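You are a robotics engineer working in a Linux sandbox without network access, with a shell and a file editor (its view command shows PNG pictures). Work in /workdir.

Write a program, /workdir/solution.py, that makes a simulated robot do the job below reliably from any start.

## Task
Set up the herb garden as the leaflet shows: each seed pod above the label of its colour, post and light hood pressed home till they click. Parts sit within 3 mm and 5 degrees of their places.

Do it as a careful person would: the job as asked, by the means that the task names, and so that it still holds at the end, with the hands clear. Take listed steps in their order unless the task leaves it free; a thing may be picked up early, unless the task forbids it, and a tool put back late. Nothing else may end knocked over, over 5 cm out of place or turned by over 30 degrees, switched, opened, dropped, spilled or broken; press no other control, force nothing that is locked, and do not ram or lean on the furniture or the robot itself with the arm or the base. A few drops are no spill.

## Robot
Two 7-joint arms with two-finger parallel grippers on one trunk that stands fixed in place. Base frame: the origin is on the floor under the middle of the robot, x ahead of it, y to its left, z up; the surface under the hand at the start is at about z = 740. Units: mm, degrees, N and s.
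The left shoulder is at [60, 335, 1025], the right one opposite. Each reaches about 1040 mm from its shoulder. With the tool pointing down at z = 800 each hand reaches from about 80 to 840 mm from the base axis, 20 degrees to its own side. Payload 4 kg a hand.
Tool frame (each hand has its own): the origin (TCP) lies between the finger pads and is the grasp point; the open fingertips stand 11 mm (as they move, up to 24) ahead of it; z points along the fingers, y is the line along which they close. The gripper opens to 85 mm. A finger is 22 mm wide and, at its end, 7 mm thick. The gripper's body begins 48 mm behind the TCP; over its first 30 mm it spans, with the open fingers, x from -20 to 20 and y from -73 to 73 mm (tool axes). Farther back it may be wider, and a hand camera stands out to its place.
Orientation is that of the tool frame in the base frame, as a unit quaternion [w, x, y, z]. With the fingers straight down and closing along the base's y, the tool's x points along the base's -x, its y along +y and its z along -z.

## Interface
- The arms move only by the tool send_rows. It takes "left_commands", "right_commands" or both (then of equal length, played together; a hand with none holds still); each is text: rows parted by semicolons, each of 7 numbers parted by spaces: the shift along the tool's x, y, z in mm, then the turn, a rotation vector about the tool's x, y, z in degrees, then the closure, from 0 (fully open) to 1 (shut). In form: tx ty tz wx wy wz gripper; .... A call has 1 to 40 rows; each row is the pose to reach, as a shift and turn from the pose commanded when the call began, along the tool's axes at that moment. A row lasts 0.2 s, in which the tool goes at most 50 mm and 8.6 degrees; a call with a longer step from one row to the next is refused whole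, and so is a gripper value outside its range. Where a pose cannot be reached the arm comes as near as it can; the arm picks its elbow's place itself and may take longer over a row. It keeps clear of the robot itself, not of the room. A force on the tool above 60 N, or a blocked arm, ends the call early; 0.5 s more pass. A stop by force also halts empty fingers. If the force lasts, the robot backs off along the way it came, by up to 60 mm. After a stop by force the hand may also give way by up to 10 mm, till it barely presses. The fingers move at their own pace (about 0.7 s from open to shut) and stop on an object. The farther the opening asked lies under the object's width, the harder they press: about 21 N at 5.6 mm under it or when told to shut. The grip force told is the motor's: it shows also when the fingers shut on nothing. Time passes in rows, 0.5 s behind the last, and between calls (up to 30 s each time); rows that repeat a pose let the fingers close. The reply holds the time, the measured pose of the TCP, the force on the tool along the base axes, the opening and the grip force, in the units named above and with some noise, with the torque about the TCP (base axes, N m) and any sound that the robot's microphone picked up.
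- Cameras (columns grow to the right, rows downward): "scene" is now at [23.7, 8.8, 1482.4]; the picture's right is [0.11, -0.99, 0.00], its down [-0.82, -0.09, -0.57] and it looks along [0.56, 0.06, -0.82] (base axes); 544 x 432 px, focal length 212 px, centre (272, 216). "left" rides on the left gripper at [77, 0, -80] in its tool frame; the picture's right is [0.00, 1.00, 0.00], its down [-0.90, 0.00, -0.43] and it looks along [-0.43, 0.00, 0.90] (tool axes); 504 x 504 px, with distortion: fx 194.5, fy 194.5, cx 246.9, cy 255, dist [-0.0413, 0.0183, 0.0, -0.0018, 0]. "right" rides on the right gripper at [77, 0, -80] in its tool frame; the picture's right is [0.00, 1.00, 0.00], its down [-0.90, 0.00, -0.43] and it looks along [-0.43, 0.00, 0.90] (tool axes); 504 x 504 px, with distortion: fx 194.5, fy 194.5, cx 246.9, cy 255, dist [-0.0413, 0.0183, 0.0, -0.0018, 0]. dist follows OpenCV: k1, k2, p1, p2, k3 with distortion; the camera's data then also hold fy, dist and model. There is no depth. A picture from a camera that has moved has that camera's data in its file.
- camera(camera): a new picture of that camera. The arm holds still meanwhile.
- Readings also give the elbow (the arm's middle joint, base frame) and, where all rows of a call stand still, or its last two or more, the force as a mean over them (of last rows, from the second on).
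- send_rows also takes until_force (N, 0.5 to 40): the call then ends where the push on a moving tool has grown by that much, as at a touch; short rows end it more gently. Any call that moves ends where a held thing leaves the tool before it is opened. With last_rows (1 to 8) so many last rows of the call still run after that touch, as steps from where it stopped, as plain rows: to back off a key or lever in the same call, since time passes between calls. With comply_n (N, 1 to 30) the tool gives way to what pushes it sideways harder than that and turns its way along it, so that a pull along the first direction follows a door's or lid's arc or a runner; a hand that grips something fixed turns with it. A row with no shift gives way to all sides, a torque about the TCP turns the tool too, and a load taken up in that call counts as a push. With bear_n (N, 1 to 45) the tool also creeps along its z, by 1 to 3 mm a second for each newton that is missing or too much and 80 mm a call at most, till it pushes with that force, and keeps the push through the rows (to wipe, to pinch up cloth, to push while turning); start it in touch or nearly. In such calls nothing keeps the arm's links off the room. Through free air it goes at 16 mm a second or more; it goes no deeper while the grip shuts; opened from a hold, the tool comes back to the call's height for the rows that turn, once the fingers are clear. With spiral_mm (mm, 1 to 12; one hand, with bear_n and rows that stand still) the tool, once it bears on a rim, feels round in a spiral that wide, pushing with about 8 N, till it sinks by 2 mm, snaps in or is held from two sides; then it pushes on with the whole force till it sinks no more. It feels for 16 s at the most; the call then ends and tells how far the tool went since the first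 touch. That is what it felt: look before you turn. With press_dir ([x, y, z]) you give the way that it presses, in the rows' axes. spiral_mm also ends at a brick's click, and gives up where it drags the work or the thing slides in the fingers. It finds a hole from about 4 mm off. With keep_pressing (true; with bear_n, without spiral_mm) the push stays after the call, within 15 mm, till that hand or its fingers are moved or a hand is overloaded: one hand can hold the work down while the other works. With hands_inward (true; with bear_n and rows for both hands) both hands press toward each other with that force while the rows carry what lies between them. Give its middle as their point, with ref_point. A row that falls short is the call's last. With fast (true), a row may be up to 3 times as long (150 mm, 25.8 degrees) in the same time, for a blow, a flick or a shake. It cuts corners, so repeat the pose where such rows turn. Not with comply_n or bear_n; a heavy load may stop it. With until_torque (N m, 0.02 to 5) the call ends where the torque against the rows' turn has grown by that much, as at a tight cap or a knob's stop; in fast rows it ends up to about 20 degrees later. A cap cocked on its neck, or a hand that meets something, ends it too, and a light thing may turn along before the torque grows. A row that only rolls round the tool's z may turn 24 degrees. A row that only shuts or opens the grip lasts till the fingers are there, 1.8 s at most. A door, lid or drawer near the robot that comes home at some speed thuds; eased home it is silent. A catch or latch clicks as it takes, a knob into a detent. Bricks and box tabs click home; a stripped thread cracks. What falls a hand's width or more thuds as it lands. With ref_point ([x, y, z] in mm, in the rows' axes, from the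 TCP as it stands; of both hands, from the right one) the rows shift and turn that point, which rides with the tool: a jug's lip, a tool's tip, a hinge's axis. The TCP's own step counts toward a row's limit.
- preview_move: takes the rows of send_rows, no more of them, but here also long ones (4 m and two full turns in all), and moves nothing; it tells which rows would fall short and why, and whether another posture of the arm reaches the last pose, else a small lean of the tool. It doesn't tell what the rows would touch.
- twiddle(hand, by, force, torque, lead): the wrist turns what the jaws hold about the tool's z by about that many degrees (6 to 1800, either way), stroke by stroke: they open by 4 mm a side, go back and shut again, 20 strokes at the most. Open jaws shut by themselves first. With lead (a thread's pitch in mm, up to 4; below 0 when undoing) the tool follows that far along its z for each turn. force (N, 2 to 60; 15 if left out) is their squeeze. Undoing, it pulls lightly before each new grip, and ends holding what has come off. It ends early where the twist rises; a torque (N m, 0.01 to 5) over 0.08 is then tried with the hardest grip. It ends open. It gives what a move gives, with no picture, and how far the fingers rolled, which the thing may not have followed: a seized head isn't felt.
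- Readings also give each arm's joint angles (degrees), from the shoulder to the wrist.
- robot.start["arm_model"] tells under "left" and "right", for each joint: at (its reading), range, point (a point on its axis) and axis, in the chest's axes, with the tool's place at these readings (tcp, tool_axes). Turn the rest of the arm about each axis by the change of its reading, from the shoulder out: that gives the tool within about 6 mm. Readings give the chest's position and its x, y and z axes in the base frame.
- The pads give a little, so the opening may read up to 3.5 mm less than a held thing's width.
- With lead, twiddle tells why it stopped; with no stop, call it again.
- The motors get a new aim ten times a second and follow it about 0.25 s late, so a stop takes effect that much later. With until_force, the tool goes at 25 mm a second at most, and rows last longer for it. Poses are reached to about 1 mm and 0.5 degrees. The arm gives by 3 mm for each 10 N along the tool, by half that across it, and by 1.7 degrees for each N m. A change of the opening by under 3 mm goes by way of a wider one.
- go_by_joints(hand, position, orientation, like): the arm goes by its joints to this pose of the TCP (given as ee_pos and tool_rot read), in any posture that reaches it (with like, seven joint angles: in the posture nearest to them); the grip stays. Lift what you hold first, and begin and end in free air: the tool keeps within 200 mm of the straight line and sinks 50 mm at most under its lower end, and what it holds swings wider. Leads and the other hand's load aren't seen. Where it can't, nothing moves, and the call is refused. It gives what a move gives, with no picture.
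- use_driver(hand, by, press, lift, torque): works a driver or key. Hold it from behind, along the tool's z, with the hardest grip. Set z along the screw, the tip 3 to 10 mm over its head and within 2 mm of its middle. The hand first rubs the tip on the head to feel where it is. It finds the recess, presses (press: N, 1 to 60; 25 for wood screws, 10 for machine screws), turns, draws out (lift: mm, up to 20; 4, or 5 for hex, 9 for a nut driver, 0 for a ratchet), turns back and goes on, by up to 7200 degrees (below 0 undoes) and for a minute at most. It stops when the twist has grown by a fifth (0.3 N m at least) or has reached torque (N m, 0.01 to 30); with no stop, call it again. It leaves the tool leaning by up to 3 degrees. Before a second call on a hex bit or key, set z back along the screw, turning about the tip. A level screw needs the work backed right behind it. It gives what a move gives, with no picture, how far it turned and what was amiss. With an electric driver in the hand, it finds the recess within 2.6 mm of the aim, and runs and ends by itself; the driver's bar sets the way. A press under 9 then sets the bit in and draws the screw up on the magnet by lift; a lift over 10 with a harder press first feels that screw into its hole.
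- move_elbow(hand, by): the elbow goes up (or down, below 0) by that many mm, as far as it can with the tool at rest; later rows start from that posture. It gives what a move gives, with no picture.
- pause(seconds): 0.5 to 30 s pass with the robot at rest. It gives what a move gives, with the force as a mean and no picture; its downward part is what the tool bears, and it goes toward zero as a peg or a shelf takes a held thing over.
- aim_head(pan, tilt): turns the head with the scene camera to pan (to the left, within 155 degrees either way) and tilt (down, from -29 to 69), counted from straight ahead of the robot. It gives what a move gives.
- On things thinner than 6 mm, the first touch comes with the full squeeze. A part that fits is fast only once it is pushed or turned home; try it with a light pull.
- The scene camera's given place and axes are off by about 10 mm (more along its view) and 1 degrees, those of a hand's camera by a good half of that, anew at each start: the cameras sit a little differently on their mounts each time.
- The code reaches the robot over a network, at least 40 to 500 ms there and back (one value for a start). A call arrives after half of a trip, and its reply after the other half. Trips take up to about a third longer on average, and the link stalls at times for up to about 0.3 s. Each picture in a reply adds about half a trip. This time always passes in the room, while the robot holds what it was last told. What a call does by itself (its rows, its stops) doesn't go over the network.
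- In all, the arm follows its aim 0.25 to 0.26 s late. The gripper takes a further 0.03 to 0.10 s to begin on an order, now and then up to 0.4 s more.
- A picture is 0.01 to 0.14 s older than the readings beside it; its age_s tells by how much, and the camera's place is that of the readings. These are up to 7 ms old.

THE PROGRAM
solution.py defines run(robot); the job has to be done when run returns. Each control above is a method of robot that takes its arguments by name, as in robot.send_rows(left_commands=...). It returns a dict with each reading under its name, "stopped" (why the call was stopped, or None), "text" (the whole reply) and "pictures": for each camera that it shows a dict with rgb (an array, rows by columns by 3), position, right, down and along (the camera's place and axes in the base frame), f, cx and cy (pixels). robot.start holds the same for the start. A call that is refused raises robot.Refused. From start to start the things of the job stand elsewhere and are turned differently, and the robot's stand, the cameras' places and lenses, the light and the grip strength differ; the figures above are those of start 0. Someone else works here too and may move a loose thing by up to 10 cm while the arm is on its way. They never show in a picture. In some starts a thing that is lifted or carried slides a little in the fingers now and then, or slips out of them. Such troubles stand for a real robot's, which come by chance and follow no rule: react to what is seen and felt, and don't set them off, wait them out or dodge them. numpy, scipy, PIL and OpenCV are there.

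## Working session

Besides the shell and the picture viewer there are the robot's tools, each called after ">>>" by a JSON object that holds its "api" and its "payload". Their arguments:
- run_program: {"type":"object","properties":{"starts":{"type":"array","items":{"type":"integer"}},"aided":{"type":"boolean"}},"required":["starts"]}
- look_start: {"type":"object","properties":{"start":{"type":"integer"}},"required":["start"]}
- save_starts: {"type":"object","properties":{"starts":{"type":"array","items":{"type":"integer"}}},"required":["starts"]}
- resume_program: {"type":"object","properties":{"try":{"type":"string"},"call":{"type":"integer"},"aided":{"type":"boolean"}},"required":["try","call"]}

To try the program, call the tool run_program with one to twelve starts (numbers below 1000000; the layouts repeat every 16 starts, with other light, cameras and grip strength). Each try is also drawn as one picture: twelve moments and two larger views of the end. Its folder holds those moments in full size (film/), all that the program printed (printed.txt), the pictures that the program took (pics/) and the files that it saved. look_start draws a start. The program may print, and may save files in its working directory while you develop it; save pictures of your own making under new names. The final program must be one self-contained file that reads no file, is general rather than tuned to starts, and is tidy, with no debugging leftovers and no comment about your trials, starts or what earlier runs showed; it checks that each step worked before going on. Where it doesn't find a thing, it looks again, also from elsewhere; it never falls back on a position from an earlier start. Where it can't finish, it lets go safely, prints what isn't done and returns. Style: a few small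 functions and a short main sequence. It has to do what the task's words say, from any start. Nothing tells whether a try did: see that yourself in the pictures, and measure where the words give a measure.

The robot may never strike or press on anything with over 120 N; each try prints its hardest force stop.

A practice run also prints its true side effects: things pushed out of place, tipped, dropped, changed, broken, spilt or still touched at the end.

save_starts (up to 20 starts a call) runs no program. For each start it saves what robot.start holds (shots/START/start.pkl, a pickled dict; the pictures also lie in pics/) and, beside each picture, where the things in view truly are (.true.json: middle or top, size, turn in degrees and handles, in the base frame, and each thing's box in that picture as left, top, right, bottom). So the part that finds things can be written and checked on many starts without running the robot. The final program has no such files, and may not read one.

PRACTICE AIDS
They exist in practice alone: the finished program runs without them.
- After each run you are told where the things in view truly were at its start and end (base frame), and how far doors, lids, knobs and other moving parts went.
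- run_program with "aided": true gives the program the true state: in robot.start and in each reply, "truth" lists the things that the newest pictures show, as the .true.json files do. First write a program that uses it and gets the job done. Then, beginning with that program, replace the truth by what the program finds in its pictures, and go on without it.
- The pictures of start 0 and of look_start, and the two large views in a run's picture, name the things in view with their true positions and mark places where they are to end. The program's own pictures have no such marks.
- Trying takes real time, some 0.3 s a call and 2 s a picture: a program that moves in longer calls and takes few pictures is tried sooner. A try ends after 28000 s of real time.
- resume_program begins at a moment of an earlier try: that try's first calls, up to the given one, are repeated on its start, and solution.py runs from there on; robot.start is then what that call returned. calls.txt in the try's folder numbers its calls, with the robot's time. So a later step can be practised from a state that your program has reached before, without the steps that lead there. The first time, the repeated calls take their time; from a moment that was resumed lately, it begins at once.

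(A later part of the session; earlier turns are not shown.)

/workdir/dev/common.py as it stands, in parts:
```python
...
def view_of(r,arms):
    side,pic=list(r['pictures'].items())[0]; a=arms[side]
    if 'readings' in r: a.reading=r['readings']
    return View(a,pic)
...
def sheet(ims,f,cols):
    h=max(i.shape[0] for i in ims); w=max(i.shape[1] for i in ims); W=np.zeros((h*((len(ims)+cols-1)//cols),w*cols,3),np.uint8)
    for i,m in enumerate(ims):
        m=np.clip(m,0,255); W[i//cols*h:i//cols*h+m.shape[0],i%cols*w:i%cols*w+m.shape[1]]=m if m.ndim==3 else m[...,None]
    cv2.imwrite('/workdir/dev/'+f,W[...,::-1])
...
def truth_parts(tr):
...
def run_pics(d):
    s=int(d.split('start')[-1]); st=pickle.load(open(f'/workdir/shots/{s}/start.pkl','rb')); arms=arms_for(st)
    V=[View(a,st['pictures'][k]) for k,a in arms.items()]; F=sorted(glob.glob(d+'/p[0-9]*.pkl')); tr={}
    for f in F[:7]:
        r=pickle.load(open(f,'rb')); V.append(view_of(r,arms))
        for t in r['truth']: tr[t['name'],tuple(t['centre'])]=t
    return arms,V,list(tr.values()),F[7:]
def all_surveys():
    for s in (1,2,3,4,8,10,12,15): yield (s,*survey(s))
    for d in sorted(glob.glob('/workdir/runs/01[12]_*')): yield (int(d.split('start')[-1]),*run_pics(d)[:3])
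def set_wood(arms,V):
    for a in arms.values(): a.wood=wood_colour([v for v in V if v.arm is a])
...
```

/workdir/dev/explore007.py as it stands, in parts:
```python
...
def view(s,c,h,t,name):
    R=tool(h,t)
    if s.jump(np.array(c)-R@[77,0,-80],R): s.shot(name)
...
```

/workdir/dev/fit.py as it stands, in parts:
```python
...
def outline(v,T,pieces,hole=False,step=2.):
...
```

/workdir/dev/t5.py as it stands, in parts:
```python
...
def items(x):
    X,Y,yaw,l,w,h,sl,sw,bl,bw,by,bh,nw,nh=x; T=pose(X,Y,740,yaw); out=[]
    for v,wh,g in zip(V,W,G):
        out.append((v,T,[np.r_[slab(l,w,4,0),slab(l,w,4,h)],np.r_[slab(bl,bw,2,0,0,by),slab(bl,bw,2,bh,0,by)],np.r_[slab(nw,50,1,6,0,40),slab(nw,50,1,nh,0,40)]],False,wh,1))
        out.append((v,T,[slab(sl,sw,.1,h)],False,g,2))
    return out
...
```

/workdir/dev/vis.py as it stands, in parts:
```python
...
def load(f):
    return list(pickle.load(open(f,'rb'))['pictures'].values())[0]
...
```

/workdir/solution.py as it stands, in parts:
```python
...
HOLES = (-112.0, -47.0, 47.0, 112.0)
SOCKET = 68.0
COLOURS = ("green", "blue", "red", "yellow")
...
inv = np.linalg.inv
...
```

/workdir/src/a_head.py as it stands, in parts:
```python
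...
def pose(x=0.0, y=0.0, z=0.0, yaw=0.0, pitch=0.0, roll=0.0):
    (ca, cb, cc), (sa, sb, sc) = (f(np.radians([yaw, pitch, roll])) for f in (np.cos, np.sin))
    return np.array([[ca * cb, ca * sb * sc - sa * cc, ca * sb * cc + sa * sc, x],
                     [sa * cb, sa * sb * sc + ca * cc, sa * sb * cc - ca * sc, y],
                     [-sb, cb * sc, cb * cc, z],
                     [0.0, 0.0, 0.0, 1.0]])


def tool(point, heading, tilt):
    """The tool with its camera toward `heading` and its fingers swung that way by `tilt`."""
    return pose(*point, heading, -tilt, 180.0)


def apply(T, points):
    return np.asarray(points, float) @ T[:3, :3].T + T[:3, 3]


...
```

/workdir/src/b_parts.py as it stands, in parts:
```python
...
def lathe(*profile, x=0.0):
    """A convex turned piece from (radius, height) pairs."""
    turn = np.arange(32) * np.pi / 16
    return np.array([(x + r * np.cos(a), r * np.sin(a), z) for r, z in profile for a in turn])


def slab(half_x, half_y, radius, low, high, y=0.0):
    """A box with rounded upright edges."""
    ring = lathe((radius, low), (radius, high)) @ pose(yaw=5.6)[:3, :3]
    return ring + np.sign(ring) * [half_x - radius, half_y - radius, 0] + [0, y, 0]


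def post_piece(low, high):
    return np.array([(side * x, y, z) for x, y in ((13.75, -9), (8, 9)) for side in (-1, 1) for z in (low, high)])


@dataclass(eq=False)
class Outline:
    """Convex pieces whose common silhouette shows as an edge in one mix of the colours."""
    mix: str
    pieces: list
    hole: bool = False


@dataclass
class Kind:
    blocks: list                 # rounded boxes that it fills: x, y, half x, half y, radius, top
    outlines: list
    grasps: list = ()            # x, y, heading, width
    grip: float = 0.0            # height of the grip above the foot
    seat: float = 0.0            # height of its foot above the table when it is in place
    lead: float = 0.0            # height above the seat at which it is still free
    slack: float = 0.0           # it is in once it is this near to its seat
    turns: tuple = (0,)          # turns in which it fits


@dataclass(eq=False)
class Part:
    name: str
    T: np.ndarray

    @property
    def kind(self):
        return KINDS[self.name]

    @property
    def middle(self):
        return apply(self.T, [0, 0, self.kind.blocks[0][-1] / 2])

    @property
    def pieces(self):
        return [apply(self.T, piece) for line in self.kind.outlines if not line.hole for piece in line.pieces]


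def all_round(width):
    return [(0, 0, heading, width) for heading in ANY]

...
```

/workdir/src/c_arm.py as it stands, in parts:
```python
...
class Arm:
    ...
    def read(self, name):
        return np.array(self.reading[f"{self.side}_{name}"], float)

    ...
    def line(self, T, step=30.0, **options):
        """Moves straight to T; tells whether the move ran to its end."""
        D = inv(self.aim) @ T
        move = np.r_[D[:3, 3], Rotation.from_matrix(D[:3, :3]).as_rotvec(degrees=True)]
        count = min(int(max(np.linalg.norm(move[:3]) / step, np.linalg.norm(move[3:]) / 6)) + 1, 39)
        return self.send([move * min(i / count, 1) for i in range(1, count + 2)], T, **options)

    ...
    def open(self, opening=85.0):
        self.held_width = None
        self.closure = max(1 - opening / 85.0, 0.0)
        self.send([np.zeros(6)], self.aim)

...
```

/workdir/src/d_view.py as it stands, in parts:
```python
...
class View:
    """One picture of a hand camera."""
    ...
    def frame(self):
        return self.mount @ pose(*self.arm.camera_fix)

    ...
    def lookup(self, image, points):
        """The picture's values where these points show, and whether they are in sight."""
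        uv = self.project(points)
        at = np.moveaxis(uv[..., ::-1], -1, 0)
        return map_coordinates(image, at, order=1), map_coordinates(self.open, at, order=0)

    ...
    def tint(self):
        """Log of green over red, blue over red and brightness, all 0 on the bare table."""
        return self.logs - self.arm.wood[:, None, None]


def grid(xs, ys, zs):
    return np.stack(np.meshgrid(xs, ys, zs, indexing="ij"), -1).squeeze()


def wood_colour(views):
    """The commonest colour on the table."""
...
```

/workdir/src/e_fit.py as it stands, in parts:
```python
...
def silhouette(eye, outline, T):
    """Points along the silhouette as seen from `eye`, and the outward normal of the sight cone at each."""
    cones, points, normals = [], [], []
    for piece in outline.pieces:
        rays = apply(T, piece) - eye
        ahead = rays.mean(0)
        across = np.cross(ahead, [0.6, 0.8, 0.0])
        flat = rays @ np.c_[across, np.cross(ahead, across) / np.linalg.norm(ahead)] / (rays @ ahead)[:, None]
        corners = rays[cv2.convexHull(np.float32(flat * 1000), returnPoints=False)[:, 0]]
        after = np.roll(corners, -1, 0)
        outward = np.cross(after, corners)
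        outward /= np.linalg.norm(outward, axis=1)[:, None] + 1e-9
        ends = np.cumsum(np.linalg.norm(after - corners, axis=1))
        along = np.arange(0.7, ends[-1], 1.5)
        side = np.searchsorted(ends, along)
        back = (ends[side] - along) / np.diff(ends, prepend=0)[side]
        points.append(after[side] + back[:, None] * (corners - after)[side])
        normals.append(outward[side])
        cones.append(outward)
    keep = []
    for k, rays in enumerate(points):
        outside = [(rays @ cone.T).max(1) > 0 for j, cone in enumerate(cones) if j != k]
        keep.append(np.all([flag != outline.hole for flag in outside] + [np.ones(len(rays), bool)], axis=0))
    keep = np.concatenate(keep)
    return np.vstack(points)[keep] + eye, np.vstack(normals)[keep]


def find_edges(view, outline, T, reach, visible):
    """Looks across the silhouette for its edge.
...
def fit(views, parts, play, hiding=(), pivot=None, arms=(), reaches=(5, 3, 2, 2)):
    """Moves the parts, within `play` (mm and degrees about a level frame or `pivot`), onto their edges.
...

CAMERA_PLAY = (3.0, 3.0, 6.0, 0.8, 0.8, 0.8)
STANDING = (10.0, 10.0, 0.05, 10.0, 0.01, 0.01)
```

View /workdir/dev/a.png

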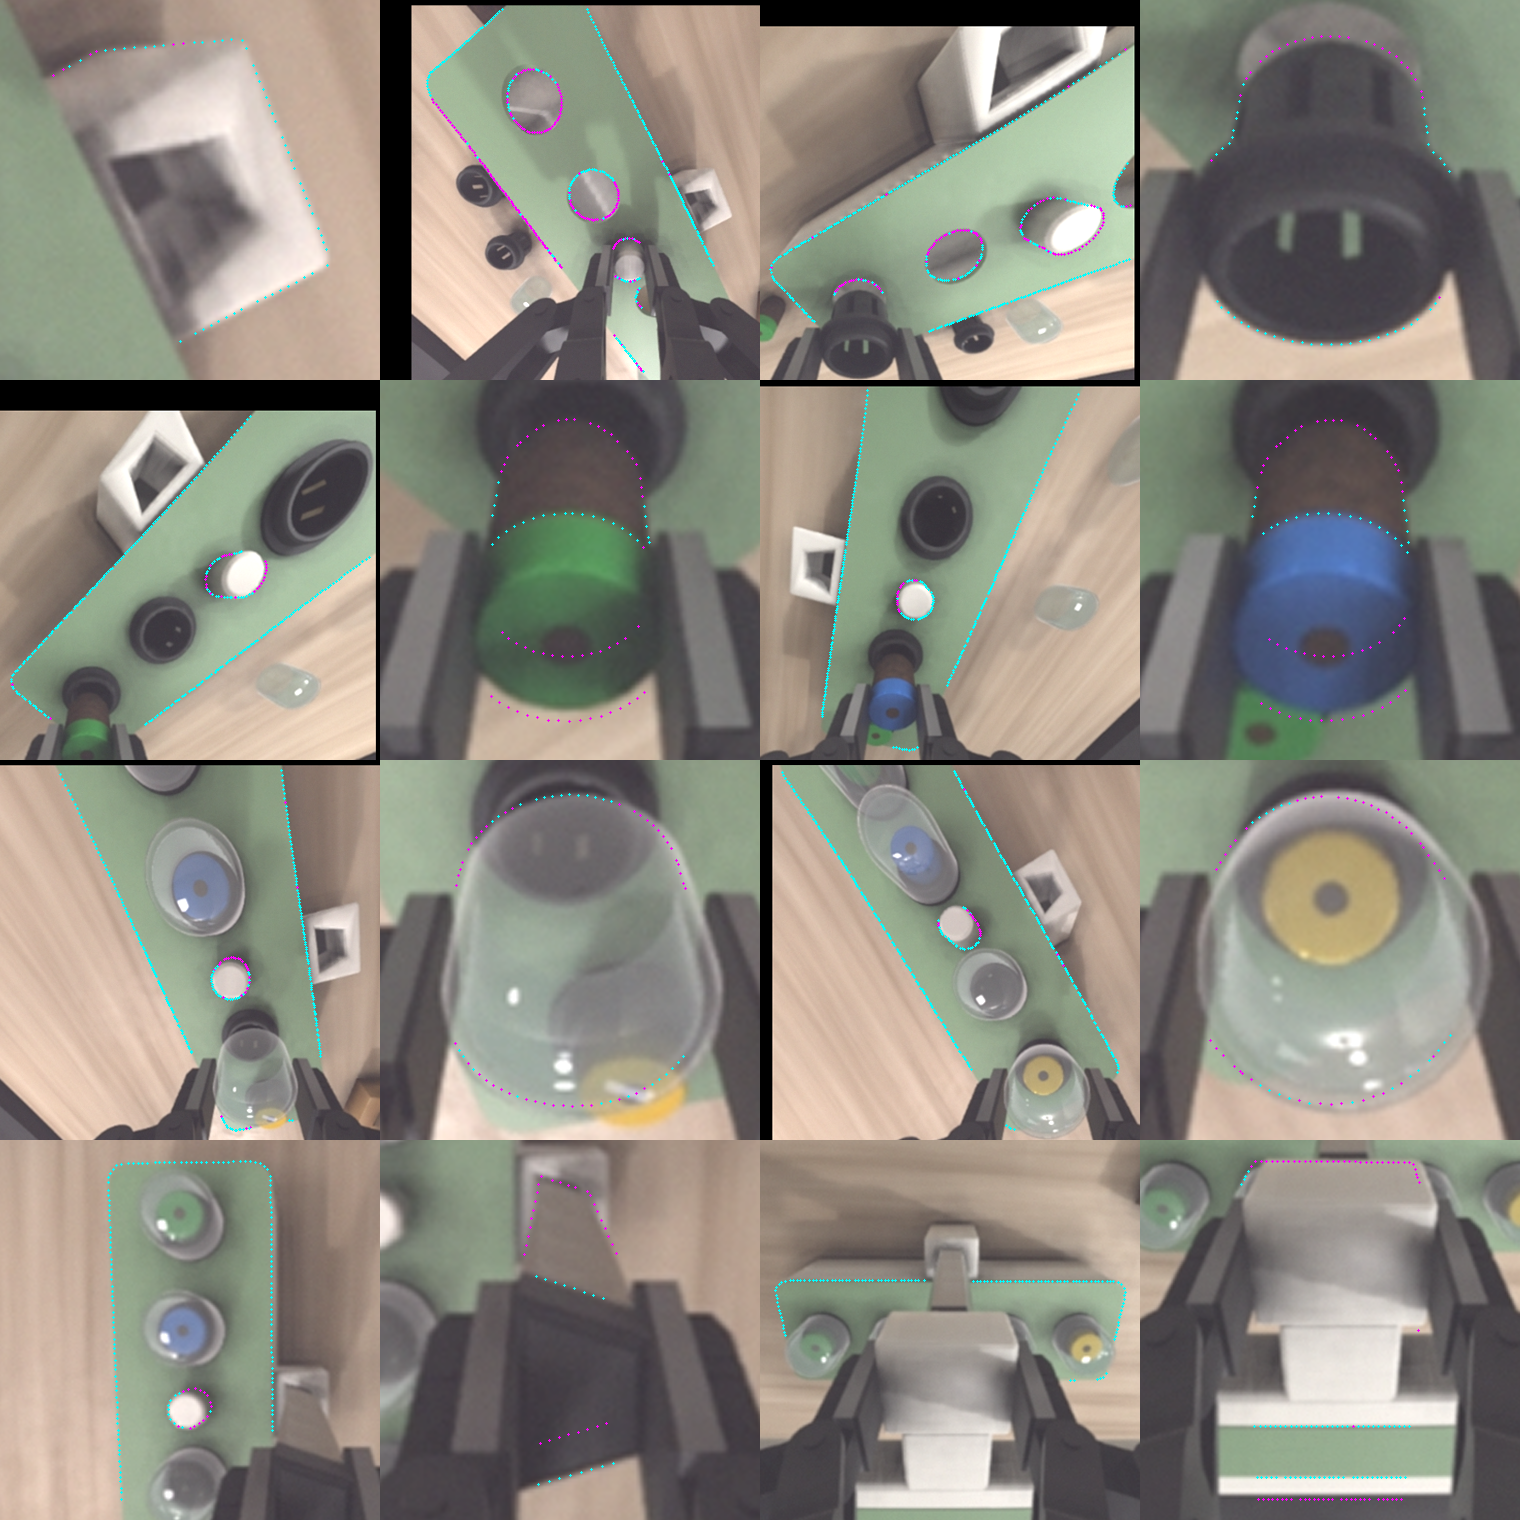

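```bash
cd /workdir/dev && cat > t13.py <<'EOF'
from common import *
import collections
np.set_printoptions(suppress=True,linewidth=200,precision=2)
R=collections.defaultdict(list)
def near(P,name,pt): 
    c=[p for p in P if p.name==name]
    return min(c,key=lambda p:np.linalg.norm(p.middle-pt)) if c else None
for d in sorted(glob.glob('/workdir/runs/01[12]_*')):
    arms,V,tr,F=run_pics(d); set_wood(arms,V); P=truth_parts(tr); P0=truth_parts(tr)
    fit(V,P,STANDING,arms=list(arms.values()),reaches=(8,5,3,2,2))
    fit(V,P0,(.3,.3,.05,.3,.01,.01),arms=list(arms.values()),reaches=(3,2,2))
    print(d[-2:],arms['left'].camera_fix,arms['right'].camera_fix)
    for f in F:
        r=pickle.load(open(f,'rb')); tag=r['tag']; n=r['part']
        if tag not in('look','around'): continue
        v=view_of(r,arms); T=truth_parts(r['truth']); p=near(T,n,v.tool[:3,3])
        if p is None or p.raw['tilt']>1 or np.linalg.norm(p.middle-v.tool[:3,3])>150: continue
        k='pod' if n in COLOURS else n
        for i,o in enumerate(p.kind.outlines):
            Q,g,off=find_edges(v,o,p.T,4,v.open)
            s=np.linalg.norm(g,axis=1); L=apply(inv(p.T),Q)
            for l,gg,ss,oo in zip(L,g,s,off): R[k,i,int(round(l[2]/2)*2) if k!='post' else int(l[2]//40*40),int(round(gg[2]/ss*1.6))].append(oo/ss)
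for k in sorted(R):
    v=np.array(R[k])
    if len(v)>60: print(k,len(v),'found %.2f'%np.mean(~np.isnan(v)),np.nanpercentile(v,[25,50,75]))
EOF
time python3 t13.py
```

```text
17 [-1.74 -1.21 -4.13 -0.33  0.28  0.  ] [-0.14  2.06  2.15  0.56  0.43  0.8 ]
19 [ 0.99 -0.19  5.8   0.69  0.73 -0.27] [-5.04  0.86  6.45 -0.24 -0.63 -0.  ]
23 [1.13 3.04 4.66 0.14 0.01 0.21] [-1.04 -2.3   5.65  0.32  0.06 -0.05]
24 [-6.75  5.19  9.53  0.33 -0.8   0.43] [-0.38  2.09  2.64 -0.3   0.11  0.  ]
32 [-5.19 -2.13  0.36  0.05 -0.42 -0.01] [ 1.34  3.33  5.18 -0.78  0.02  0.55]
34 [ 5.92  2.25  6.    0.23  0.01 -0.56] [-3.74 -8.63 11.58  0.57 -0.52  0.2 ]
36 [ 3.49  2.92 -3.46  0.38  0.59 -0.71] [ 2.69 -0.71 -5.05 -0.33  0.22 -0.14]
37 [ 1.78 -0.3  13.28 -0.05  0.43 -0.26] [-3.79 -0.37 13.48  0.19 -0.67 -0.36]
38 [  4.73  -0.24 -14.4   -0.02  -0.26   0.14] [-1.95  1.9  -5.49 -0.01  0.04  0.23]
41 [-3.22 -2.99  7.12 -0.08 -0.73 -0.29] [-5.5   0.98 -0.53  0.17  0.15  0.23]
42 [ 0.57 -2.97  3.8   0.42  0.31 -0.04] [-0.17 -0.67 -5.69 -0.04  0.08 -0.02]
43 [ 4.72 -3.33 -1.76 -0.42  0.06  0.02] [ 0.58 -2.47 -4.11 -0.32  0.09  0.12]
('deck', 0, 6, 0) 608 found 1.00 [0.2  0.61 0.99]
('deck', 0, 10, 0) 2198 found 1.00 [0.17 0.68 1.07]
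('deck', 0, 10, 1) 3387 found 1.00 [-0.18  0.23  0.71]
('deck', 1, 10, 0) 328 found 0.71 [-0.45  0.46  1.46]
('deck', 1, 28, 0) 344 found 0.89 [-0.7  -0.28  0.38]
('deck', 1, 28, 1) 194 found 0.93 [-1.42 -0.99 -0.54]
('deck', 2, 6, 0) 158 found 0.99 [0.13 0.92 1.41]
('deck', 2, 6, 1) 397 found 0.96 [0.31 0.86 1.43]
('deck', 2, 10, -1) 246 found 1.00 [-0.4   0.    0.37]
('deck', 2, 10, 0) 202 found 1.00 [-0.43  0.34  0.89]
('deck', 3, 6, 0) 496 found 1.00 [0.39 0.93 1.42]
('deck', 3, 6, 1) 150 found 0.97 [0.47 1.21 2.07]
('deck', 3, 10, 0) 318 found 1.00 [0.   0.58 0.97]
('deck', 4, 6, 0) 286 found 1.00 [0.5  0.92 1.48]
('deck', 4, 6, 1) 123 found 0.99 [1.04 1.79 2.23]
('deck', 4, 10, -1) 103 found 1.00 [0.   0.65 1.14]
('deck', 4, 10, 0) 213 found 1.00 [0.   0.35 1.  ]
('deck', 5, 6, 0) 69 found 1.00 [0.44 0.96 1.46]
('deck', 5, 6, 1) 189 found 0.93 [0.55 1.56 2.38]
('deck', 5, 10, -1) 135 found 1.00 [-0.16  0.15  0.66]
('deck', 5, 10, 0) 96 found 1.00 [-0.21  0.    0.58]
('dome', 0, 0, -1) 716 found 1.00 [-0.17  0.32  0.8 ]
('dome', 0, 0, 0) 1436 found 1.00 [0.   0.47 0.93]
('dome', 0, 2, 0) 79 found 1.00 [-0.08  0.46  0.9 ]
('dome', 0, 4, 0) 84 found 1.00 [-0.18  0.38  0.83]
('dome', 0, 6, 0) 75 found 1.00 [0.16 0.51 0.89]
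('dome', 0, 8, 0) 91 found 1.00 [0.08 0.48 0.93]
('dome', 0, 10, 0) 90 found 1.00 [0.   0.42 0.81]
('dome', 0, 12, 0) 79 found 1.00 [0.16 0.6  1.05]
('dome', 0, 14, 0) 98 found 1.00 [0.   0.44 0.82]
('dome', 0, 16, 0) 94 found 1.00 [-0.1   0.31  0.8 ]
('dome', 0, 18, 0) 96 found 1.00 [0.   0.58 0.9 ]
('dome', 0, 20, 0) 99 found 1.00 [-0.17  0.29  0.72]
('dome', 0, 22, 0) 106 found 1.00 [0.   0.43 0.98]
('dome', 0, 24, 0) 105 found 1.00 [-0.15  0.39  0.83]
('dome', 0, 26, 0) 1128 found 1.00 [-0.38  0.22  0.76]
('dome', 0, 26, 1) 567 found 1.00 [-0.5   0.2   0.82]
('dome', 0, 28, 1) 98 found 1.00 [0.28 0.75 1.23]
('dome', 0, 30, 1) 103 found 1.00 [0.06 0.64 1.21]
('dome', 0, 32, 1) 1699 found 1.00 [0.41 0.92 1.31]
('hood', 0, 0, -1) 524 found 0.78 [-1.16 -0.47  0.45]
('hood', 0, 0, 0) 826 found 0.86 [-1.14 -0.43  1.1 ]
('hood', 0, 22, 0) 977 found 0.96 [0.   0.32 0.56]
('hood', 0, 22, 1) 1528 found 0.91 [-1.63 -1.21 -0.45]
('hood', 0, 24, 0) 653 found 0.95 [-1.18 -0.36  0.5 ]
('hood', 0, 24, 1) 414 found 0.96 [-1.82 -1.37 -1.1 ]
('hood', 1, 22, -1) 463 found 1.00 [-0.82 -0.54  0.  ]
('hood', 1, 22, 0) 1633 found 0.93 [-0.51  0.    0.55]
('hood', 1, 22, 1) 1220 found 0.99 [-0.6   0.18  0.81]
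('pod', 0, 36, -1) 693 found 1.00 [0.   0.42 0.88]
('pod', 0, 36, 0) 1013 found 1.00 [-0.7   0.    0.44]
('pod', 0, 38, 0) 79 found 0.99 [-1.18 -0.64  0.  ]
('pod', 0, 40, 0) 92 found 0.99 [-1.11 -0.59  0.  ]
('pod', 0, 42, 0) 114 found 1.00 [-1.1  -0.61  0.  ]
('pod', 0, 44, 0) 94 found 1.00 [-0.98 -0.51  0.  ]
('pod', 0, 46, 0) 112 found 1.00 [-1.09 -0.65  0.  ]
('pod', 0, 48, 0) 902 found 0.99 [-1.21 -0.7   0.  ]
('pod', 0, 48, 1) 1399 found 0.99 [-1.59 -1.19 -0.82]
('pod', 1, 0, -1) 295 found 0.98 [0.37 0.78 1.37]
('pod', 1, 8, 0) 925 found 1.00 [0.2  0.59 0.99]
('pod', 1, 10, 0) 75 found 1.00 [0.25 0.57 0.99]
('pod', 1, 12, 0) 71 found 1.00 [0.   0.49 1.02]
('pod', 1, 14, 0) 64 found 1.00 [0.17 0.51 1.01]
('pod', 1, 16, 0) 70 found 1.00 [0.18 0.52 0.98]
('pod', 1, 18, 0) 72 found 0.99 [0.22 0.68 1.07]
('pod', 1, 20, 0) 70 found 0.97 [0.18 0.49 1.11]
('pod', 1, 22, 0) 79 found 0.95 [0.16 0.45 0.77]
('pod', 1, 24, 0) 87 found 0.95 [0.32 0.69 1.13]
('pod', 1, 26, 0) 70 found 0.94 [0.16 0.47 1.14]
('pod', 1, 28, 0) 82 found 0.80 [0.32 0.66 1.08]
('pod', 1, 30, 0) 94 found 0.89 [0.21 0.48 0.93]
('pod', 1, 32, 0) 74 found 0.84 [0.17 0.31 0.8 ]
('pod', 1, 34, 0) 106 found 0.84 [0.21 0.61 1.06]
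('pod', 1, 36, 0) 890 found 0.64 [0.72 1.46 2.12]
('pod', 1, 36, 1) 1158 found 0.30 [-2.08 -0.64  1.16]
('post', 0, 120, -1) 115 found 0.70 [1.19 1.53 1.82]
('post', 0, 120, 0) 160 found 0.99 [0.64 0.98 1.27]
('post', 0, 160, 0) 555 found 0.96 [-0.73 -0.38  0.  ]
('post', 0, 160, 1) 206 found 0.88 [-1.31 -1.   -0.63]
('post', 1, 0, 0) 211 found 0.95 [-0.7   1.05  2.87]
('post', 1, 40, 0) 134 found 0.98 [-0.26  0.46  1.29]
('post', 1, 80, 0) 192 found 0.92 [-0.41  0.31  0.75]
('post', 1, 120, 0) 729 found 0.94 [-0.88 -0.19  0.61]
('post', 1, 120, 1) 186 found 0.56 [-0.61  0.88  2.26]
('pot', 0, 4, -1) 728 found 0.72 [0.7  1.25 1.78]
('pot', 0, 4, 0) 1102 found 0.88 [0.22 0.74 1.44]
('pot', 0, 28, -1) 88 found 0.88 [1.23 1.76 1.97]
('pot', 0, 28, 0) 1168 found 0.95 [1.1  1.55 1.98]
('pot', 0, 30, 0) 108 found 0.91 [0.83 1.44 1.84]
('pot', 0, 32, 0) 1459 found 0.98 [0.62 1.11 1.64]
('pot', 0, 32, 1) 439 found 0.97 [0.16 0.64 1.05]
('pot', 0, 34, 1) 118 found 0.98 [-0.14  0.26  0.76]
('pot', 0, 36, 1) 116 found 0.99 [-0.52  0.    0.54]
('pot', 0, 38, 1) 128 found 0.98 [-0.54  0.    0.5 ]
('pot', 0, 40, 1) 1953 found 0.99 [-1.33 -0.85 -0.39]
real	0m23.087s
user	0m33.785s
sys	0m0.232s
```

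```bash
cd /workdir
cd dev && cat > t14.py <<'EOF'
from common import *
import collections
np.set_printoptions(suppress=True,linewidth=220,precision=2)
R=collections.defaultdict(list); ims=[]
for s,arms,V,tr in all_surveys():
    set_wood(arms,V); P=truth_parts(tr); fit(V,P,STANDING,arms=list(arms.values()),reaches=(8,5,3,2))
    def samp(k,p,pts,views=V):
        o=[]
        for v in views:
            z=[v.lookup(l,apply(p.T,pts)) for l in v.tint]; o+=list(np.array([a for a,_ in z]).T[z[0][1]])
        if o: R[k].append(np.median(o,0))
    for p in P:
        n=p.name
        if n=='tank':
            samp(n,p,grid(range(-140,140,10),range(-40,41,10),[70]).reshape(-1,3))
            F=[v for v in V if apply(inv(p.T),v.frame[:3,3])[1]<-110]
            for u,c in zip(HOLES,COLOURS): samp('label '+c,p,grid(np.arange(-15,16,5)+u,[-50],range(46,55,2)).reshape(-1,3),F)
            row=[]
            for v in V:
                q=apply(p.T,grid(np.arange(-150,150),[-50],np.arange(75,0,-1)).transpose(1,0,2)); e=apply(inv(p.T),v.frame[:3,3])
                z=[v.lookup(v.rgb[...,i],q) for i in range(3)]; row.append((z[0][1].mean()*(-50-e[1])/np.linalg.norm(e)**2,np.stack([a*m for a,m in z],-1)))
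            row.sort(key=lambda r:-r[0]); ims.append(np.vstack([row[0][1],row[1][1]])*1.3)
        elif n=='deck': samp(n,p,grid(range(-140,140,10),[-35,35],[10]).reshape(-1,3))
        elif n=='hood': samp('strip',p,grid(range(-100,100,10),[-5,5],[22]).reshape(-1,3)); samp(n,p,grid(range(-100,100,10),[-19,19],[22]).reshape(-1,3))
        elif n=='post': samp('cap',p,lathe((4,168))); samp('shaft',p,lathe((3,110),(3,70))); samp('stand',p,lathe((21,26)))
        elif n in COLOURS: samp(n,p,lathe((8,45))); samp('podbody',p,lathe((5,10)))
        else: samp(n,p,lathe((10,25),(5,20)))
for k,v in R.items(): v=np.array(v); print(f'{k:13}',len(v),v.min(0),np.median(v,0),v.max(0))
sheet(ims,'a.png',4)
EOF
time python3 t14.py
```

```text
tank          20 [ 0.08  0.15 -0.02] [0.08 0.16 0.06] [0.09 0.17 0.17]
label green   17 [ 0.31  0.17 -0.63] [ 0.49  0.22 -0.45] [ 0.75  0.28 -0.24]
label blue    18 [ 0.21  0.52 -0.59] [ 0.37  0.87 -0.32] [ 0.57  1.17 -0.13]
label red     19 [-0.93 -0.84 -0.64] [-0.66 -0.57 -0.42] [-0.35 -0.26 -0.18]
label yellow  19 [-0.1  -1.04 -0.36] [-0.07 -0.67 -0.14] [-0.02 -0.29  0.05]
deck          20 [ 0.25  0.17 -0.18] [ 0.26  0.18 -0.12] [ 0.27  0.18 -0.05]
pot           80 [ 0.05  0.24 -0.98] [ 0.07  0.27 -0.89] [ 0.08  0.31 -0.8 ]
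green         20 [ 0.56  0.25 -0.43] [ 0.6   0.26 -0.37] [ 0.63  0.28 -0.28]
podbody       80 [-0.25 -0.24 -0.82] [-0.02  0.1  -0.69] [ 0.23  0.42 -0.56]
dome          80 [ 0.08  0.12 -0.13] [0.1  0.14 0.03] [0.13 0.17 0.17]
blue          20 [ 0.4   0.92 -0.29] [ 0.43  0.97 -0.2 ] [ 0.46  1.01 -0.14]
red           20 [-0.75 -0.65 -0.37] [-0.72 -0.62 -0.32] [-0.69 -0.58 -0.28]
yellow        20 [-0.08 -0.79 -0.14] [-0.08 -0.75 -0.04] [-0.06 -0.69  0.02]
cap           20 [ 0.07  0.23 -0.9 ] [ 0.08  0.26 -0.7 ] [ 0.1   0.27 -0.59]
shaft         20 [-0.02 -0.02 -0.57] [ 0.01  0.02 -0.24] [ 0.08  0.17 -0.11]
stand         20 [-0.09 -0.2  -0.35] [-0.08 -0.17 -0.28] [-0.07 -0.13 -0.25]
strip         20 [ 0.24  0.17 -0.2 ] [ 0.25  0.17 -0.15] [ 0.26  0.18 -0.11]
hood          20 [0.08 0.15 0.26] [0.08 0.16 0.3 ] [0.09 0.17 0.35]
real	0m20.381s
user	0m29.279s
sys	0m0.320s
```

View /workdir/dev/a.png

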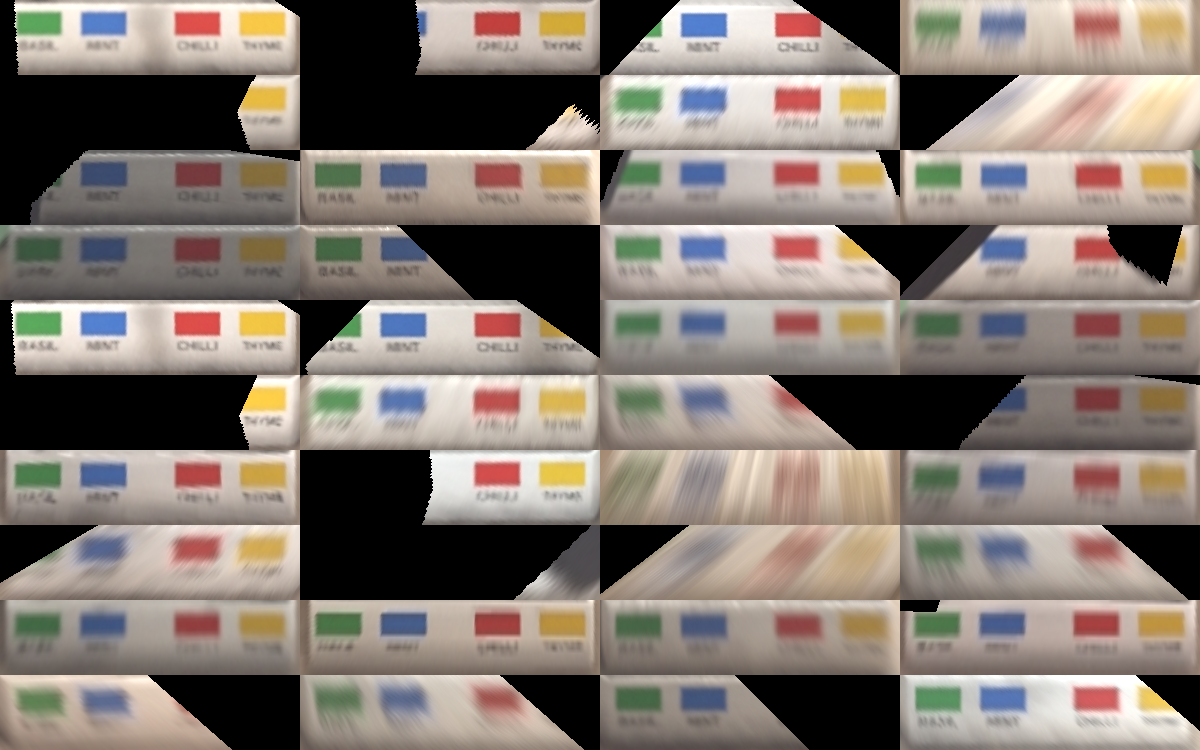

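```bash
cd /workdir && cp -r src dev/src_ctx2 && python3 - <<'EOF'
import re
p='src/b_parts.py'; s=open(p).read()
s=s[:s.index('@dataclass(eq=False)\nclass Outline')]+'''@dataclass(eq=False)
class Outline:
    """Convex pieces whose common silhouette shows as an edge in one mix of the colours."""
    mix: str
    pieces: list
    beside: list = ()            # pieces of another colour that hide some of it
    hole: bool = False


@dataclass
class Kind:
    blocks: list                 # rounded boxes that it fills: x, y, half x, half y, radius, top
    outlines: list
    mark: tuple = ()             # the patch that it is found by: colour, half x, half y, height
    grasps: list = ()            # x, y, heading, width
    grip: float = 0.0            # height of the grip above the foot
    seat: float = 0.0            # height of its foot above the table when it is in place
    lead: float = 0.0            # height above the seat at which it is still free
    slack: float = 0.0           # it is in once it is this near to its seat
    turns: tuple = (0,)          # turns in which it fits
    falls: list = ()             # pitch and roll of the ways it can lie after a fall


@dataclass(eq=False)
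class Part:
    name: str
    T: np.ndarray

    @property
    def kind(self):
        return KINDS[self.name]

    @property
    def middle(self):
        return apply(self.T, [0, 0, self.kind.blocks[0][-1] / 2])

    @property
    def pieces(self):
        return [apply(self.T, piece) for line in self.kind.outlines if not line.hole for piece in line.pieces]

    @property
    def foot(self):
        return np.vstack(self.pieces)[:, 2].min()


def all_round(width):
    return [(0, 0, heading, width) for heading in ANY]


def pod(colour):
    cap, body = lathe((13.2, 34.7), (12.7, 45), (12, 46.2)), lathe((11, 0), (13.2, 7), (13.2, 35))
    return Kind([(0, 0, 13.5, 13.5, 13.5, 47)], [Outline(colour, [cap]), Outline("dark", [body], [cap])],
                (colour, 12, 12, 42), all_round(26.5), 42, 50.5, 43, 12, ANY, [(90, 0), (180, 0)])


# Weights of red, green and blue that give 0 on the table and about 1 on the thing.
MIXES = {"white": (-7, 0, 7), "glass": (-11, 11, 0), "deck": (-3, 6, -3), "dark": (-0.5, -0.5, -0.5),
         "green": (-2, 2, 0), "blue": (-1.4, 0, 1.4), "red": (1.7, -1.7, 0), "yellow": (0, 1.9, -1.9),
         "knob": (3, -6, 3)}
# Least and greatest tint of each colour (see View.tint).
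TINTS = {"white": ((0.04, 0.08, -0.5), (0.16, 0.25, 9)), "deck": ((0.17, 0.05, -0.7), (0.37, 0.3, 9)),
         "dark": ((-0.03, 0.13, -9), (0.2, 0.45, -0.5)), "green": ((0.37, 0, -9), (9, 0.45, 9)),
         "blue": ((0, 0.5, -9), (9, 9, 9)), "red": ((-9, -9, -9), (-0.33, 0, 9)),
         "yellow": ((-0.25, -9, -9), (0.2, -0.33, 9))}
ANY = tuple(range(0, 360, 15))
CAP, SHAFT = post_piece(157, 169), post_piece(0, 157)
KINDS = {
    "tank": Kind([(0, 0, 150, 50, 11, 70), (0, SOCKET, 22, 18, 2, 70)],
                 [Outline("white", [slab(150, 50, 11, 0, 70), slab(22, 18, 1, 0, 68, SOCKET)])],
                 ("white", 150, 50, 70)),
    "deck": Kind([(0, 0, 150, 50, 11, 10), (0, 0, 12, 12, 12, 30)],
                 [Outline("deck", [slab(150.4, 50.4, 11, 6, 9.8)]),
                  Outline("knob", [lathe((11.3, 10), (11, 27), (10, 28.5))])]
                 + [Outline("deck", [lathe((17.6, z), x=u) for z in (7, 10)], hole=True) for u in HOLES],
                 ("deck", 150, 50, 10), all_round(22), 24, 64, 14, 2.5, (0, 180)),
    "pot": Kind([(0, 0, 21, 21, 21, 39)],
                [Outline("dark", [lathe((14, 0), (17.2, 3.5), (17.2, 28)), lathe((21.2, 28), (21, 32), (16.7, 38))])],
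                ("dark", 19, 19, 26), all_round(41), 32, 46.5, 35, 14, ANY, [(99, 0), (180, 0)]),
    **{colour: pod(colour) for colour in COLOURS},
    "dome": Kind([(0, 0, 21, 21, 21, 37)],
                 [Outline("glass", [lathe((21.4, 0), (21.2, 26), (18.6, 32.7), (10, 37))])],
                 ("white", 20, 20, 20), all_round(42), 22, 77.5, 28, 2.5, ANY, [(90, 0), (180, 0)]),
    "post": Kind([(0, 0, 14, 9, 1, 170)], [Outline("dark", [CAP]), Outline("white", [SHAFT], [CAP])],
                 ("dark", 10, 10, 165),
                 [(0, 0, 0, 18), (0, 0, 180, 18)]
                 + [(-1.5 * side, -4.1, heading + 17.7 * side, 26.2) for side in (-1, 1) for heading in (90, 270)],
                 154, 30, 48, 2.5),
    "hood": Kind([(0, 0, 130, 25, 5, 24), (0, SOCKET, 22, 19, 1, 24), (0, 40, 14, 20, 1, 24)],
                 [Outline("white", [slab(130, 25, 5, 0.5, 20.7), slab(14, 20, 1, 10, 21, 40),
                                    slab(22, 18.3, 1, 0.5, 22.7, SOCKET)]),
                  Outline("deck", [slab(111, 12, 1, 22.5, 22.6)])],
                 ("deck", 111, 12, 22), [(0, SOCKET, 90, 44), (0, SOCKET, 270, 44)], 13, 184, 24, 2.5),
    "stand": Kind([(0, 0, 32, 28, 1, 36)], [Outline("red", [slab(30, 26, 1, 0, 34)])]),
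}
'''
open(p,'w').write(s)
p='src/e_fit.py'; s=open(p).read()
s=s.replace("for piece in outline.pieces:\n        rays","for piece in (*outline.pieces, *outline.beside):\n        rays")
s=s.replace("for k, rays in enumerate(points):\n","for k, rays in enumerate(points):\n",1)
s=s.replace("[np.ones(len(rays), bool)], axis=0))","[np.full(len(rays), k < len(outline.pieces))], axis=0))")
s=s.replace("CAMERA_PLAY = (3.0, 3.0, 6.0, 0.8, 0.8, 0.8)","CAMERA_PLAY = (3.5, 3.5, 7.0, 0.5, 0.5, 0.5)")
open(p,'w').write(s)
p='src/d_view.py'; s=open(p).read()
s=s.replace('''        return self.logs - self.arm.wood[:, None, None]
''','''        return self.logs - self.arm.wood[:, None, None]

    def shows(self, colour, points):
        """For each point: whether it shows this colour, and whether it is in sight."""
        low, high = np.reshape(TINTS[colour], (2, 3, 1, 1))
        value, seen = self.lookup(1.0 * ((self.tint > low) & (self.tint < high)).all(0), points)
        return value * seen, seen
''')
open(p,'w').write(s)
EOF
cat > src/f_find.py <<'EOF'


# ---------------------------------------------------------------- finding

def patches(views, mark, z, count):
    """Where a patch of this colour and size shows best at height z: x, y and turn."""
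    colour, half_x, half_y, _ = mark
    cells = grid(np.arange(240, 1100, 4), np.arange(-600, 760, 4), [z])
    hits, seen = np.sum([view.shows(colour, cells) for view in views], axis=0)
    share = hits / (seen + 0.7)
    steps = 4 * np.arange(-half_x // 4 - 7, half_x // 4 + 9)
    turns, scores = range(0, 180, 3) if half_x > half_y else (0,), []
    for turn in turns:
        local = abs(grid(steps, steps, [0]) @ pose(yaw=turn)[:3, :2]) - [half_x - 12, half_y - 12]
        outside = np.linalg.norm(local.clip(0), axis=2) - 12
        patch, ring = outside < -1, (outside > 3) & (outside < 11)
        scores.append(cv2.filter2D(share, -1, patch / patch.sum() - ring / ring.sum()))
    best, turn = np.max(scores, axis=0), np.argmax(scores, axis=0)
    peaks = sorted(zip(*np.nonzero((best == maximum_filter(best, 9)) & (best > 0.12))), key=lambda at: -best[at])
    return [(*cells[at][:2], turns[turn[at]], best[at]) for at in peaks[:count]]
EOF
cd dev && cat > t15.py <<'EOF'
from common import *
import collections
np.set_printoptions(suppress=True,linewidth=220,precision=2)
for s,arms,V,tr in all_surveys():
    set_wood(arms,V); P=truth_parts(tr); out=[]; t0=time.time()
    for n in ('tank','deck','hood','post','pot','dome',*COLOURS):
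        if n=='post':
            fit(V,[p for p in truth_parts(tr) if p.name in('tank','deck','hood')],STANDING,arms=list(arms.values()),reaches=(8,5,3,2))
        K=KINDS[n]; T=[p for p in P if p.name==n]; C=patches(V,K.mark,740+K.mark[3],30)
        d=np.array([[np.hypot(*(p.T[:2,3]-c[:2])) for c in C] for p in T]); i=d.argmin(1); other=[c[3] for j,c in enumerate(C) if j not in i]
        out.append(f'{n[:4]} #{i.max()} d{d.min(1).max():.0f} {min(C[j][3] for j in i):.2f}/{max(other+[0]):.2f}')
    print(s,'|'.join(out),round(time.time()-t0,1))
EOF
time python3 t15.py
```

```text
1 tank #0 d3 0.55/0.33|deck #0 d2 0.63/0.22|hood #0 d3 0.53/0.36|post #0 d3 0.59/0.53|pot #3 d3 0.67/0.45|dome #3 d8 0.53/0.48|gree #0 d3 0.69/0.17|blue #0 d5 0.79/0.16|red #0 d6 0.76/0.26|yell #0 d5 0.75/0.23 1.6
2 tank #0 d5 0.51/0.29|deck #0 d8 0.57/0.22|hood #0 d6 0.52/0.38|post #0 d5 0.58/0.53|pot #3 d4 0.68/0.31|dome #3 d7 0.55/0.45|gree #0 d6 0.78/0.57|blue #0 d4 0.71/0.41|red #0 d6 0.71/0.28|yell #0 d6 0.65/0.25 1.5
3 tank #0 d2 0.57/0.27|deck #0 d3 0.65/0.37|hood #0 d7 0.66/0.34|post #0 d3 0.64/0.55|pot #3 d4 0.65/0.42|dome #3 d8 0.52/0.44|gree #0 d4 0.76/0.54|blue #0 d5 0.72/0.55|red #0 d6 0.74/0.54|yell #0 d4 0.75/0.55 1.5
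4 tank #0 d3 0.49/0.34|deck #0 d2 0.68/0.22|hood #0 d6 0.62/0.35|post #0 d2 0.60/0.55|pot #3 d4 0.66/0.33|dome #5 d7 0.42/0.50|gree #0 d6 0.74/0.56|blue #0 d7 0.73/0.56|red #0 d7 0.74/0.41|yell #0 d4 0.71/0.22 1.5
8 tank #0 d2 0.55/0.29|deck #0 d1 0.65/0.21|hood #0 d2 0.58/0.38|post #0 d2 0.63/0.55|pot #3 d4 0.66/0.41|dome #3 d7 0.50/0.48|gree #0 d7 0.79/0.20|blue #0 d6 0.69/0.22|red #0 d6 0.73/0.24|yell #0 d4 0.78/0.30 1.6
10 tank #0 d2 0.56/0.28|deck #0 d2 0.62/0.49|hood #0 d2 0.60/0.33|post #0 d2 0.64/0.56|pot #3 d4 0.65/0.43|dome #3 d8 0.53/0.46|gree #0 d7 0.75/0.57|blue #0 d7 0.77/0.57|red #0 d6 0.70/0.57|yell #0 d7 0.71/0.32 1.5
12 tank #0 d5 0.51/0.48|deck #0 d2 0.63/0.21|hood #0 d5 0.74/0.32|post #2 d1 0.50/0.54|pot #3 d3 0.63/0.43|dome #3 d6 0.62/0.52|gree #0 d4 0.82/0.16|blue #0 d4 0.70/0.19|red #0 d5 0.80/0.22|yell #0 d6 0.71/0.24 1.5
15 tank #0 d2 0.61/0.33|deck #0 d3 0.61/0.19|hood #0 d2 0.70/0.33|post #0 d4 0.65/0.53|pot #3 d4 0.68/0.37|dome #3 d5 0.53/0.44|gree #0 d5 0.77/0.31|blue #0 d6 0.81/0.26|red #0 d7 0.82/0.24|yell #0 d4 0.74/0.25 1.5
17 tank #0 d3 0.61/0.29|deck #0 d5 0.66/0.23|hood #0 d1 0.80/0.38|post #0 d3 0.58/0.57|pot #3 d2 0.68/0.42|dome #3 d8 0.54/0.48|gree #0 d3 0.66/0.17|blue #0 d5 0.78/0.17|red #0 d6 0.75/0.29|yell #0 d5 0.72/0.20 1.6
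19 tank #0 d6 0.50/0.39|deck #0 d11 0.59/0.18|hood #0 d8 0.45/0.36|post #0 d3 0.65/0.57|pot #3 d4 0.68/0.46|dome #3 d8 0.53/0.45|gree #0 d6 0.73/0.51|blue #0 d8 0.69/0.57|red #0 d9 0.73/0.56|yell #0 d7 0.76/0.52 1.6
23 tank #0 d2 0.58/0.29|deck #0 d2 0.73/0.22|hood #0 d4 0.75/0.41|post #1 d3 0.53/0.54|pot #3 d2 0.67/0.48|dome #3 d5 0.51/0.51|gree #0 d3 0.75/0.57|blue #0 d4 0.77/0.49|red #0 d5 0.75/0.13|yell #0 d4 0.79/0.00 1.7
24 tank #0 d4 0.44/0.28|deck #0 d4 0.66/0.22|hood #0 d5 0.36/0.35|post #0 d2 0.63/0.56|pot #3 d2 0.65/0.44|dome #3 d6 0.54/0.46|gree #0 d7 0.79/0.24|blue #0 d6 0.70/0.26|red #0 d6 0.72/0.24|yell #0 d4 0.79/0.27 1.6
32 tank #0 d1 0.52/0.47|deck #0 d1 0.66/0.22|hood #0 d3 0.53/0.37|post #0 d3 0.58/0.52|pot #3 d2 0.73/0.38|dome #3 d9 0.50/0.47|gree #0 d7 0.80/0.53|blue #0 d4 0.70/0.57|red #0 d4 0.75/0.33|yell #0 d8 0.81/0.33 1.5
34 tank #0 d7 0.44/0.29|deck #0 d5 0.46/0.37|hood #0 d9 0.45/0.31|post #0 d4 0.59/0.53|pot #3 d2 0.70/0.41|dome #3 d7 0.56/0.45|gree #0 d3 0.79/0.56|blue #0 d4 0.78/0.48|red #0 d6 0.75/0.35|yell #0 d3 0.75/0.33 1.6
36 tank #0 d2 0.51/0.41|deck #0 d2 0.58/0.20|hood #0 d6 0.41/0.28|post #0 d2 0.58/0.57|pot #3 d4 0.67/0.37|dome #4 d7 0.46/0.48|gree #0 d6 0.80/0.53|blue #0 d7 0.75/0.32|red #0 d4 0.74/0.26|yell #0 d4 0.73/0.25 1.7
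37 tank #1 d11 0.49/0.51|deck #0 d5 0.56/0.20|hood #0 d9 0.38/0.37|post #2 d4 0.50/0.57|pot #3 d4 0.70/0.35|dome #3 d9 0.56/0.48|gree #0 d5 0.85/0.57|blue #0 d4 0.72/0.48|red #0 d6 0.67/0.30|yell #0 d5 0.72/0.18 1.6
38 tank #0 d5 0.54/0.50|deck #0 d6 0.68/0.18|hood #0 d0 0.75/0.38|post #0 d4 0.63/0.56|pot #3 d3 0.66/0.40|dome #3 d9 0.52/0.49|gree #0 d7 0.82/0.39|blue #0 d7 0.81/0.35|red #0 d7 0.72/0.00|yell #0 d7 0.74/0.19 1.6
41 tank #0 d0 0.57/0.54|deck #0 d2 0.69/0.22|hood #0 d3 0.63/0.40|post #0 d3 0.62/0.55|pot #3 d3 0.68/0.37|dome #3 d7 0.55/0.50|gree #0 d6 0.85/0.49|blue #0 d4 0.67/0.39|red #0 d5 0.78/0.17|yell #0 d8 0.72/0.19 1.4
42 tank #0 d4 0.61/0.32|deck #0 d2 0.68/0.22|hood #0 d4 0.66/0.37|post #0 d4 0.64/0.53|pot #3 d2 0.68/0.35|dome #3 d5 0.53/0.45|gree #0 d4 0.75/0.51|blue #0 d7 0.78/0.37|red #0 d6 0.69/0.26|yell #0 d4 0.70/0.22 1.5
43 tank #0 d4 0.61/0.35|deck #0 d2 0.68/0.22|hood #0 d2 0.69/0.44|post #1 d3 0.55/0.58|pot #3 d3 0.65/0.42|dome #3 d6 0.59/0.51|gree #0 d7 0.74/0.19|blue #0 d7 0.74/0.22|red #0 d6 0.76/0.28|yell #0 d5 0.80/0.21 1.4
real	0m32.410s
user	0m38.158s
sys	0m0.947s
```

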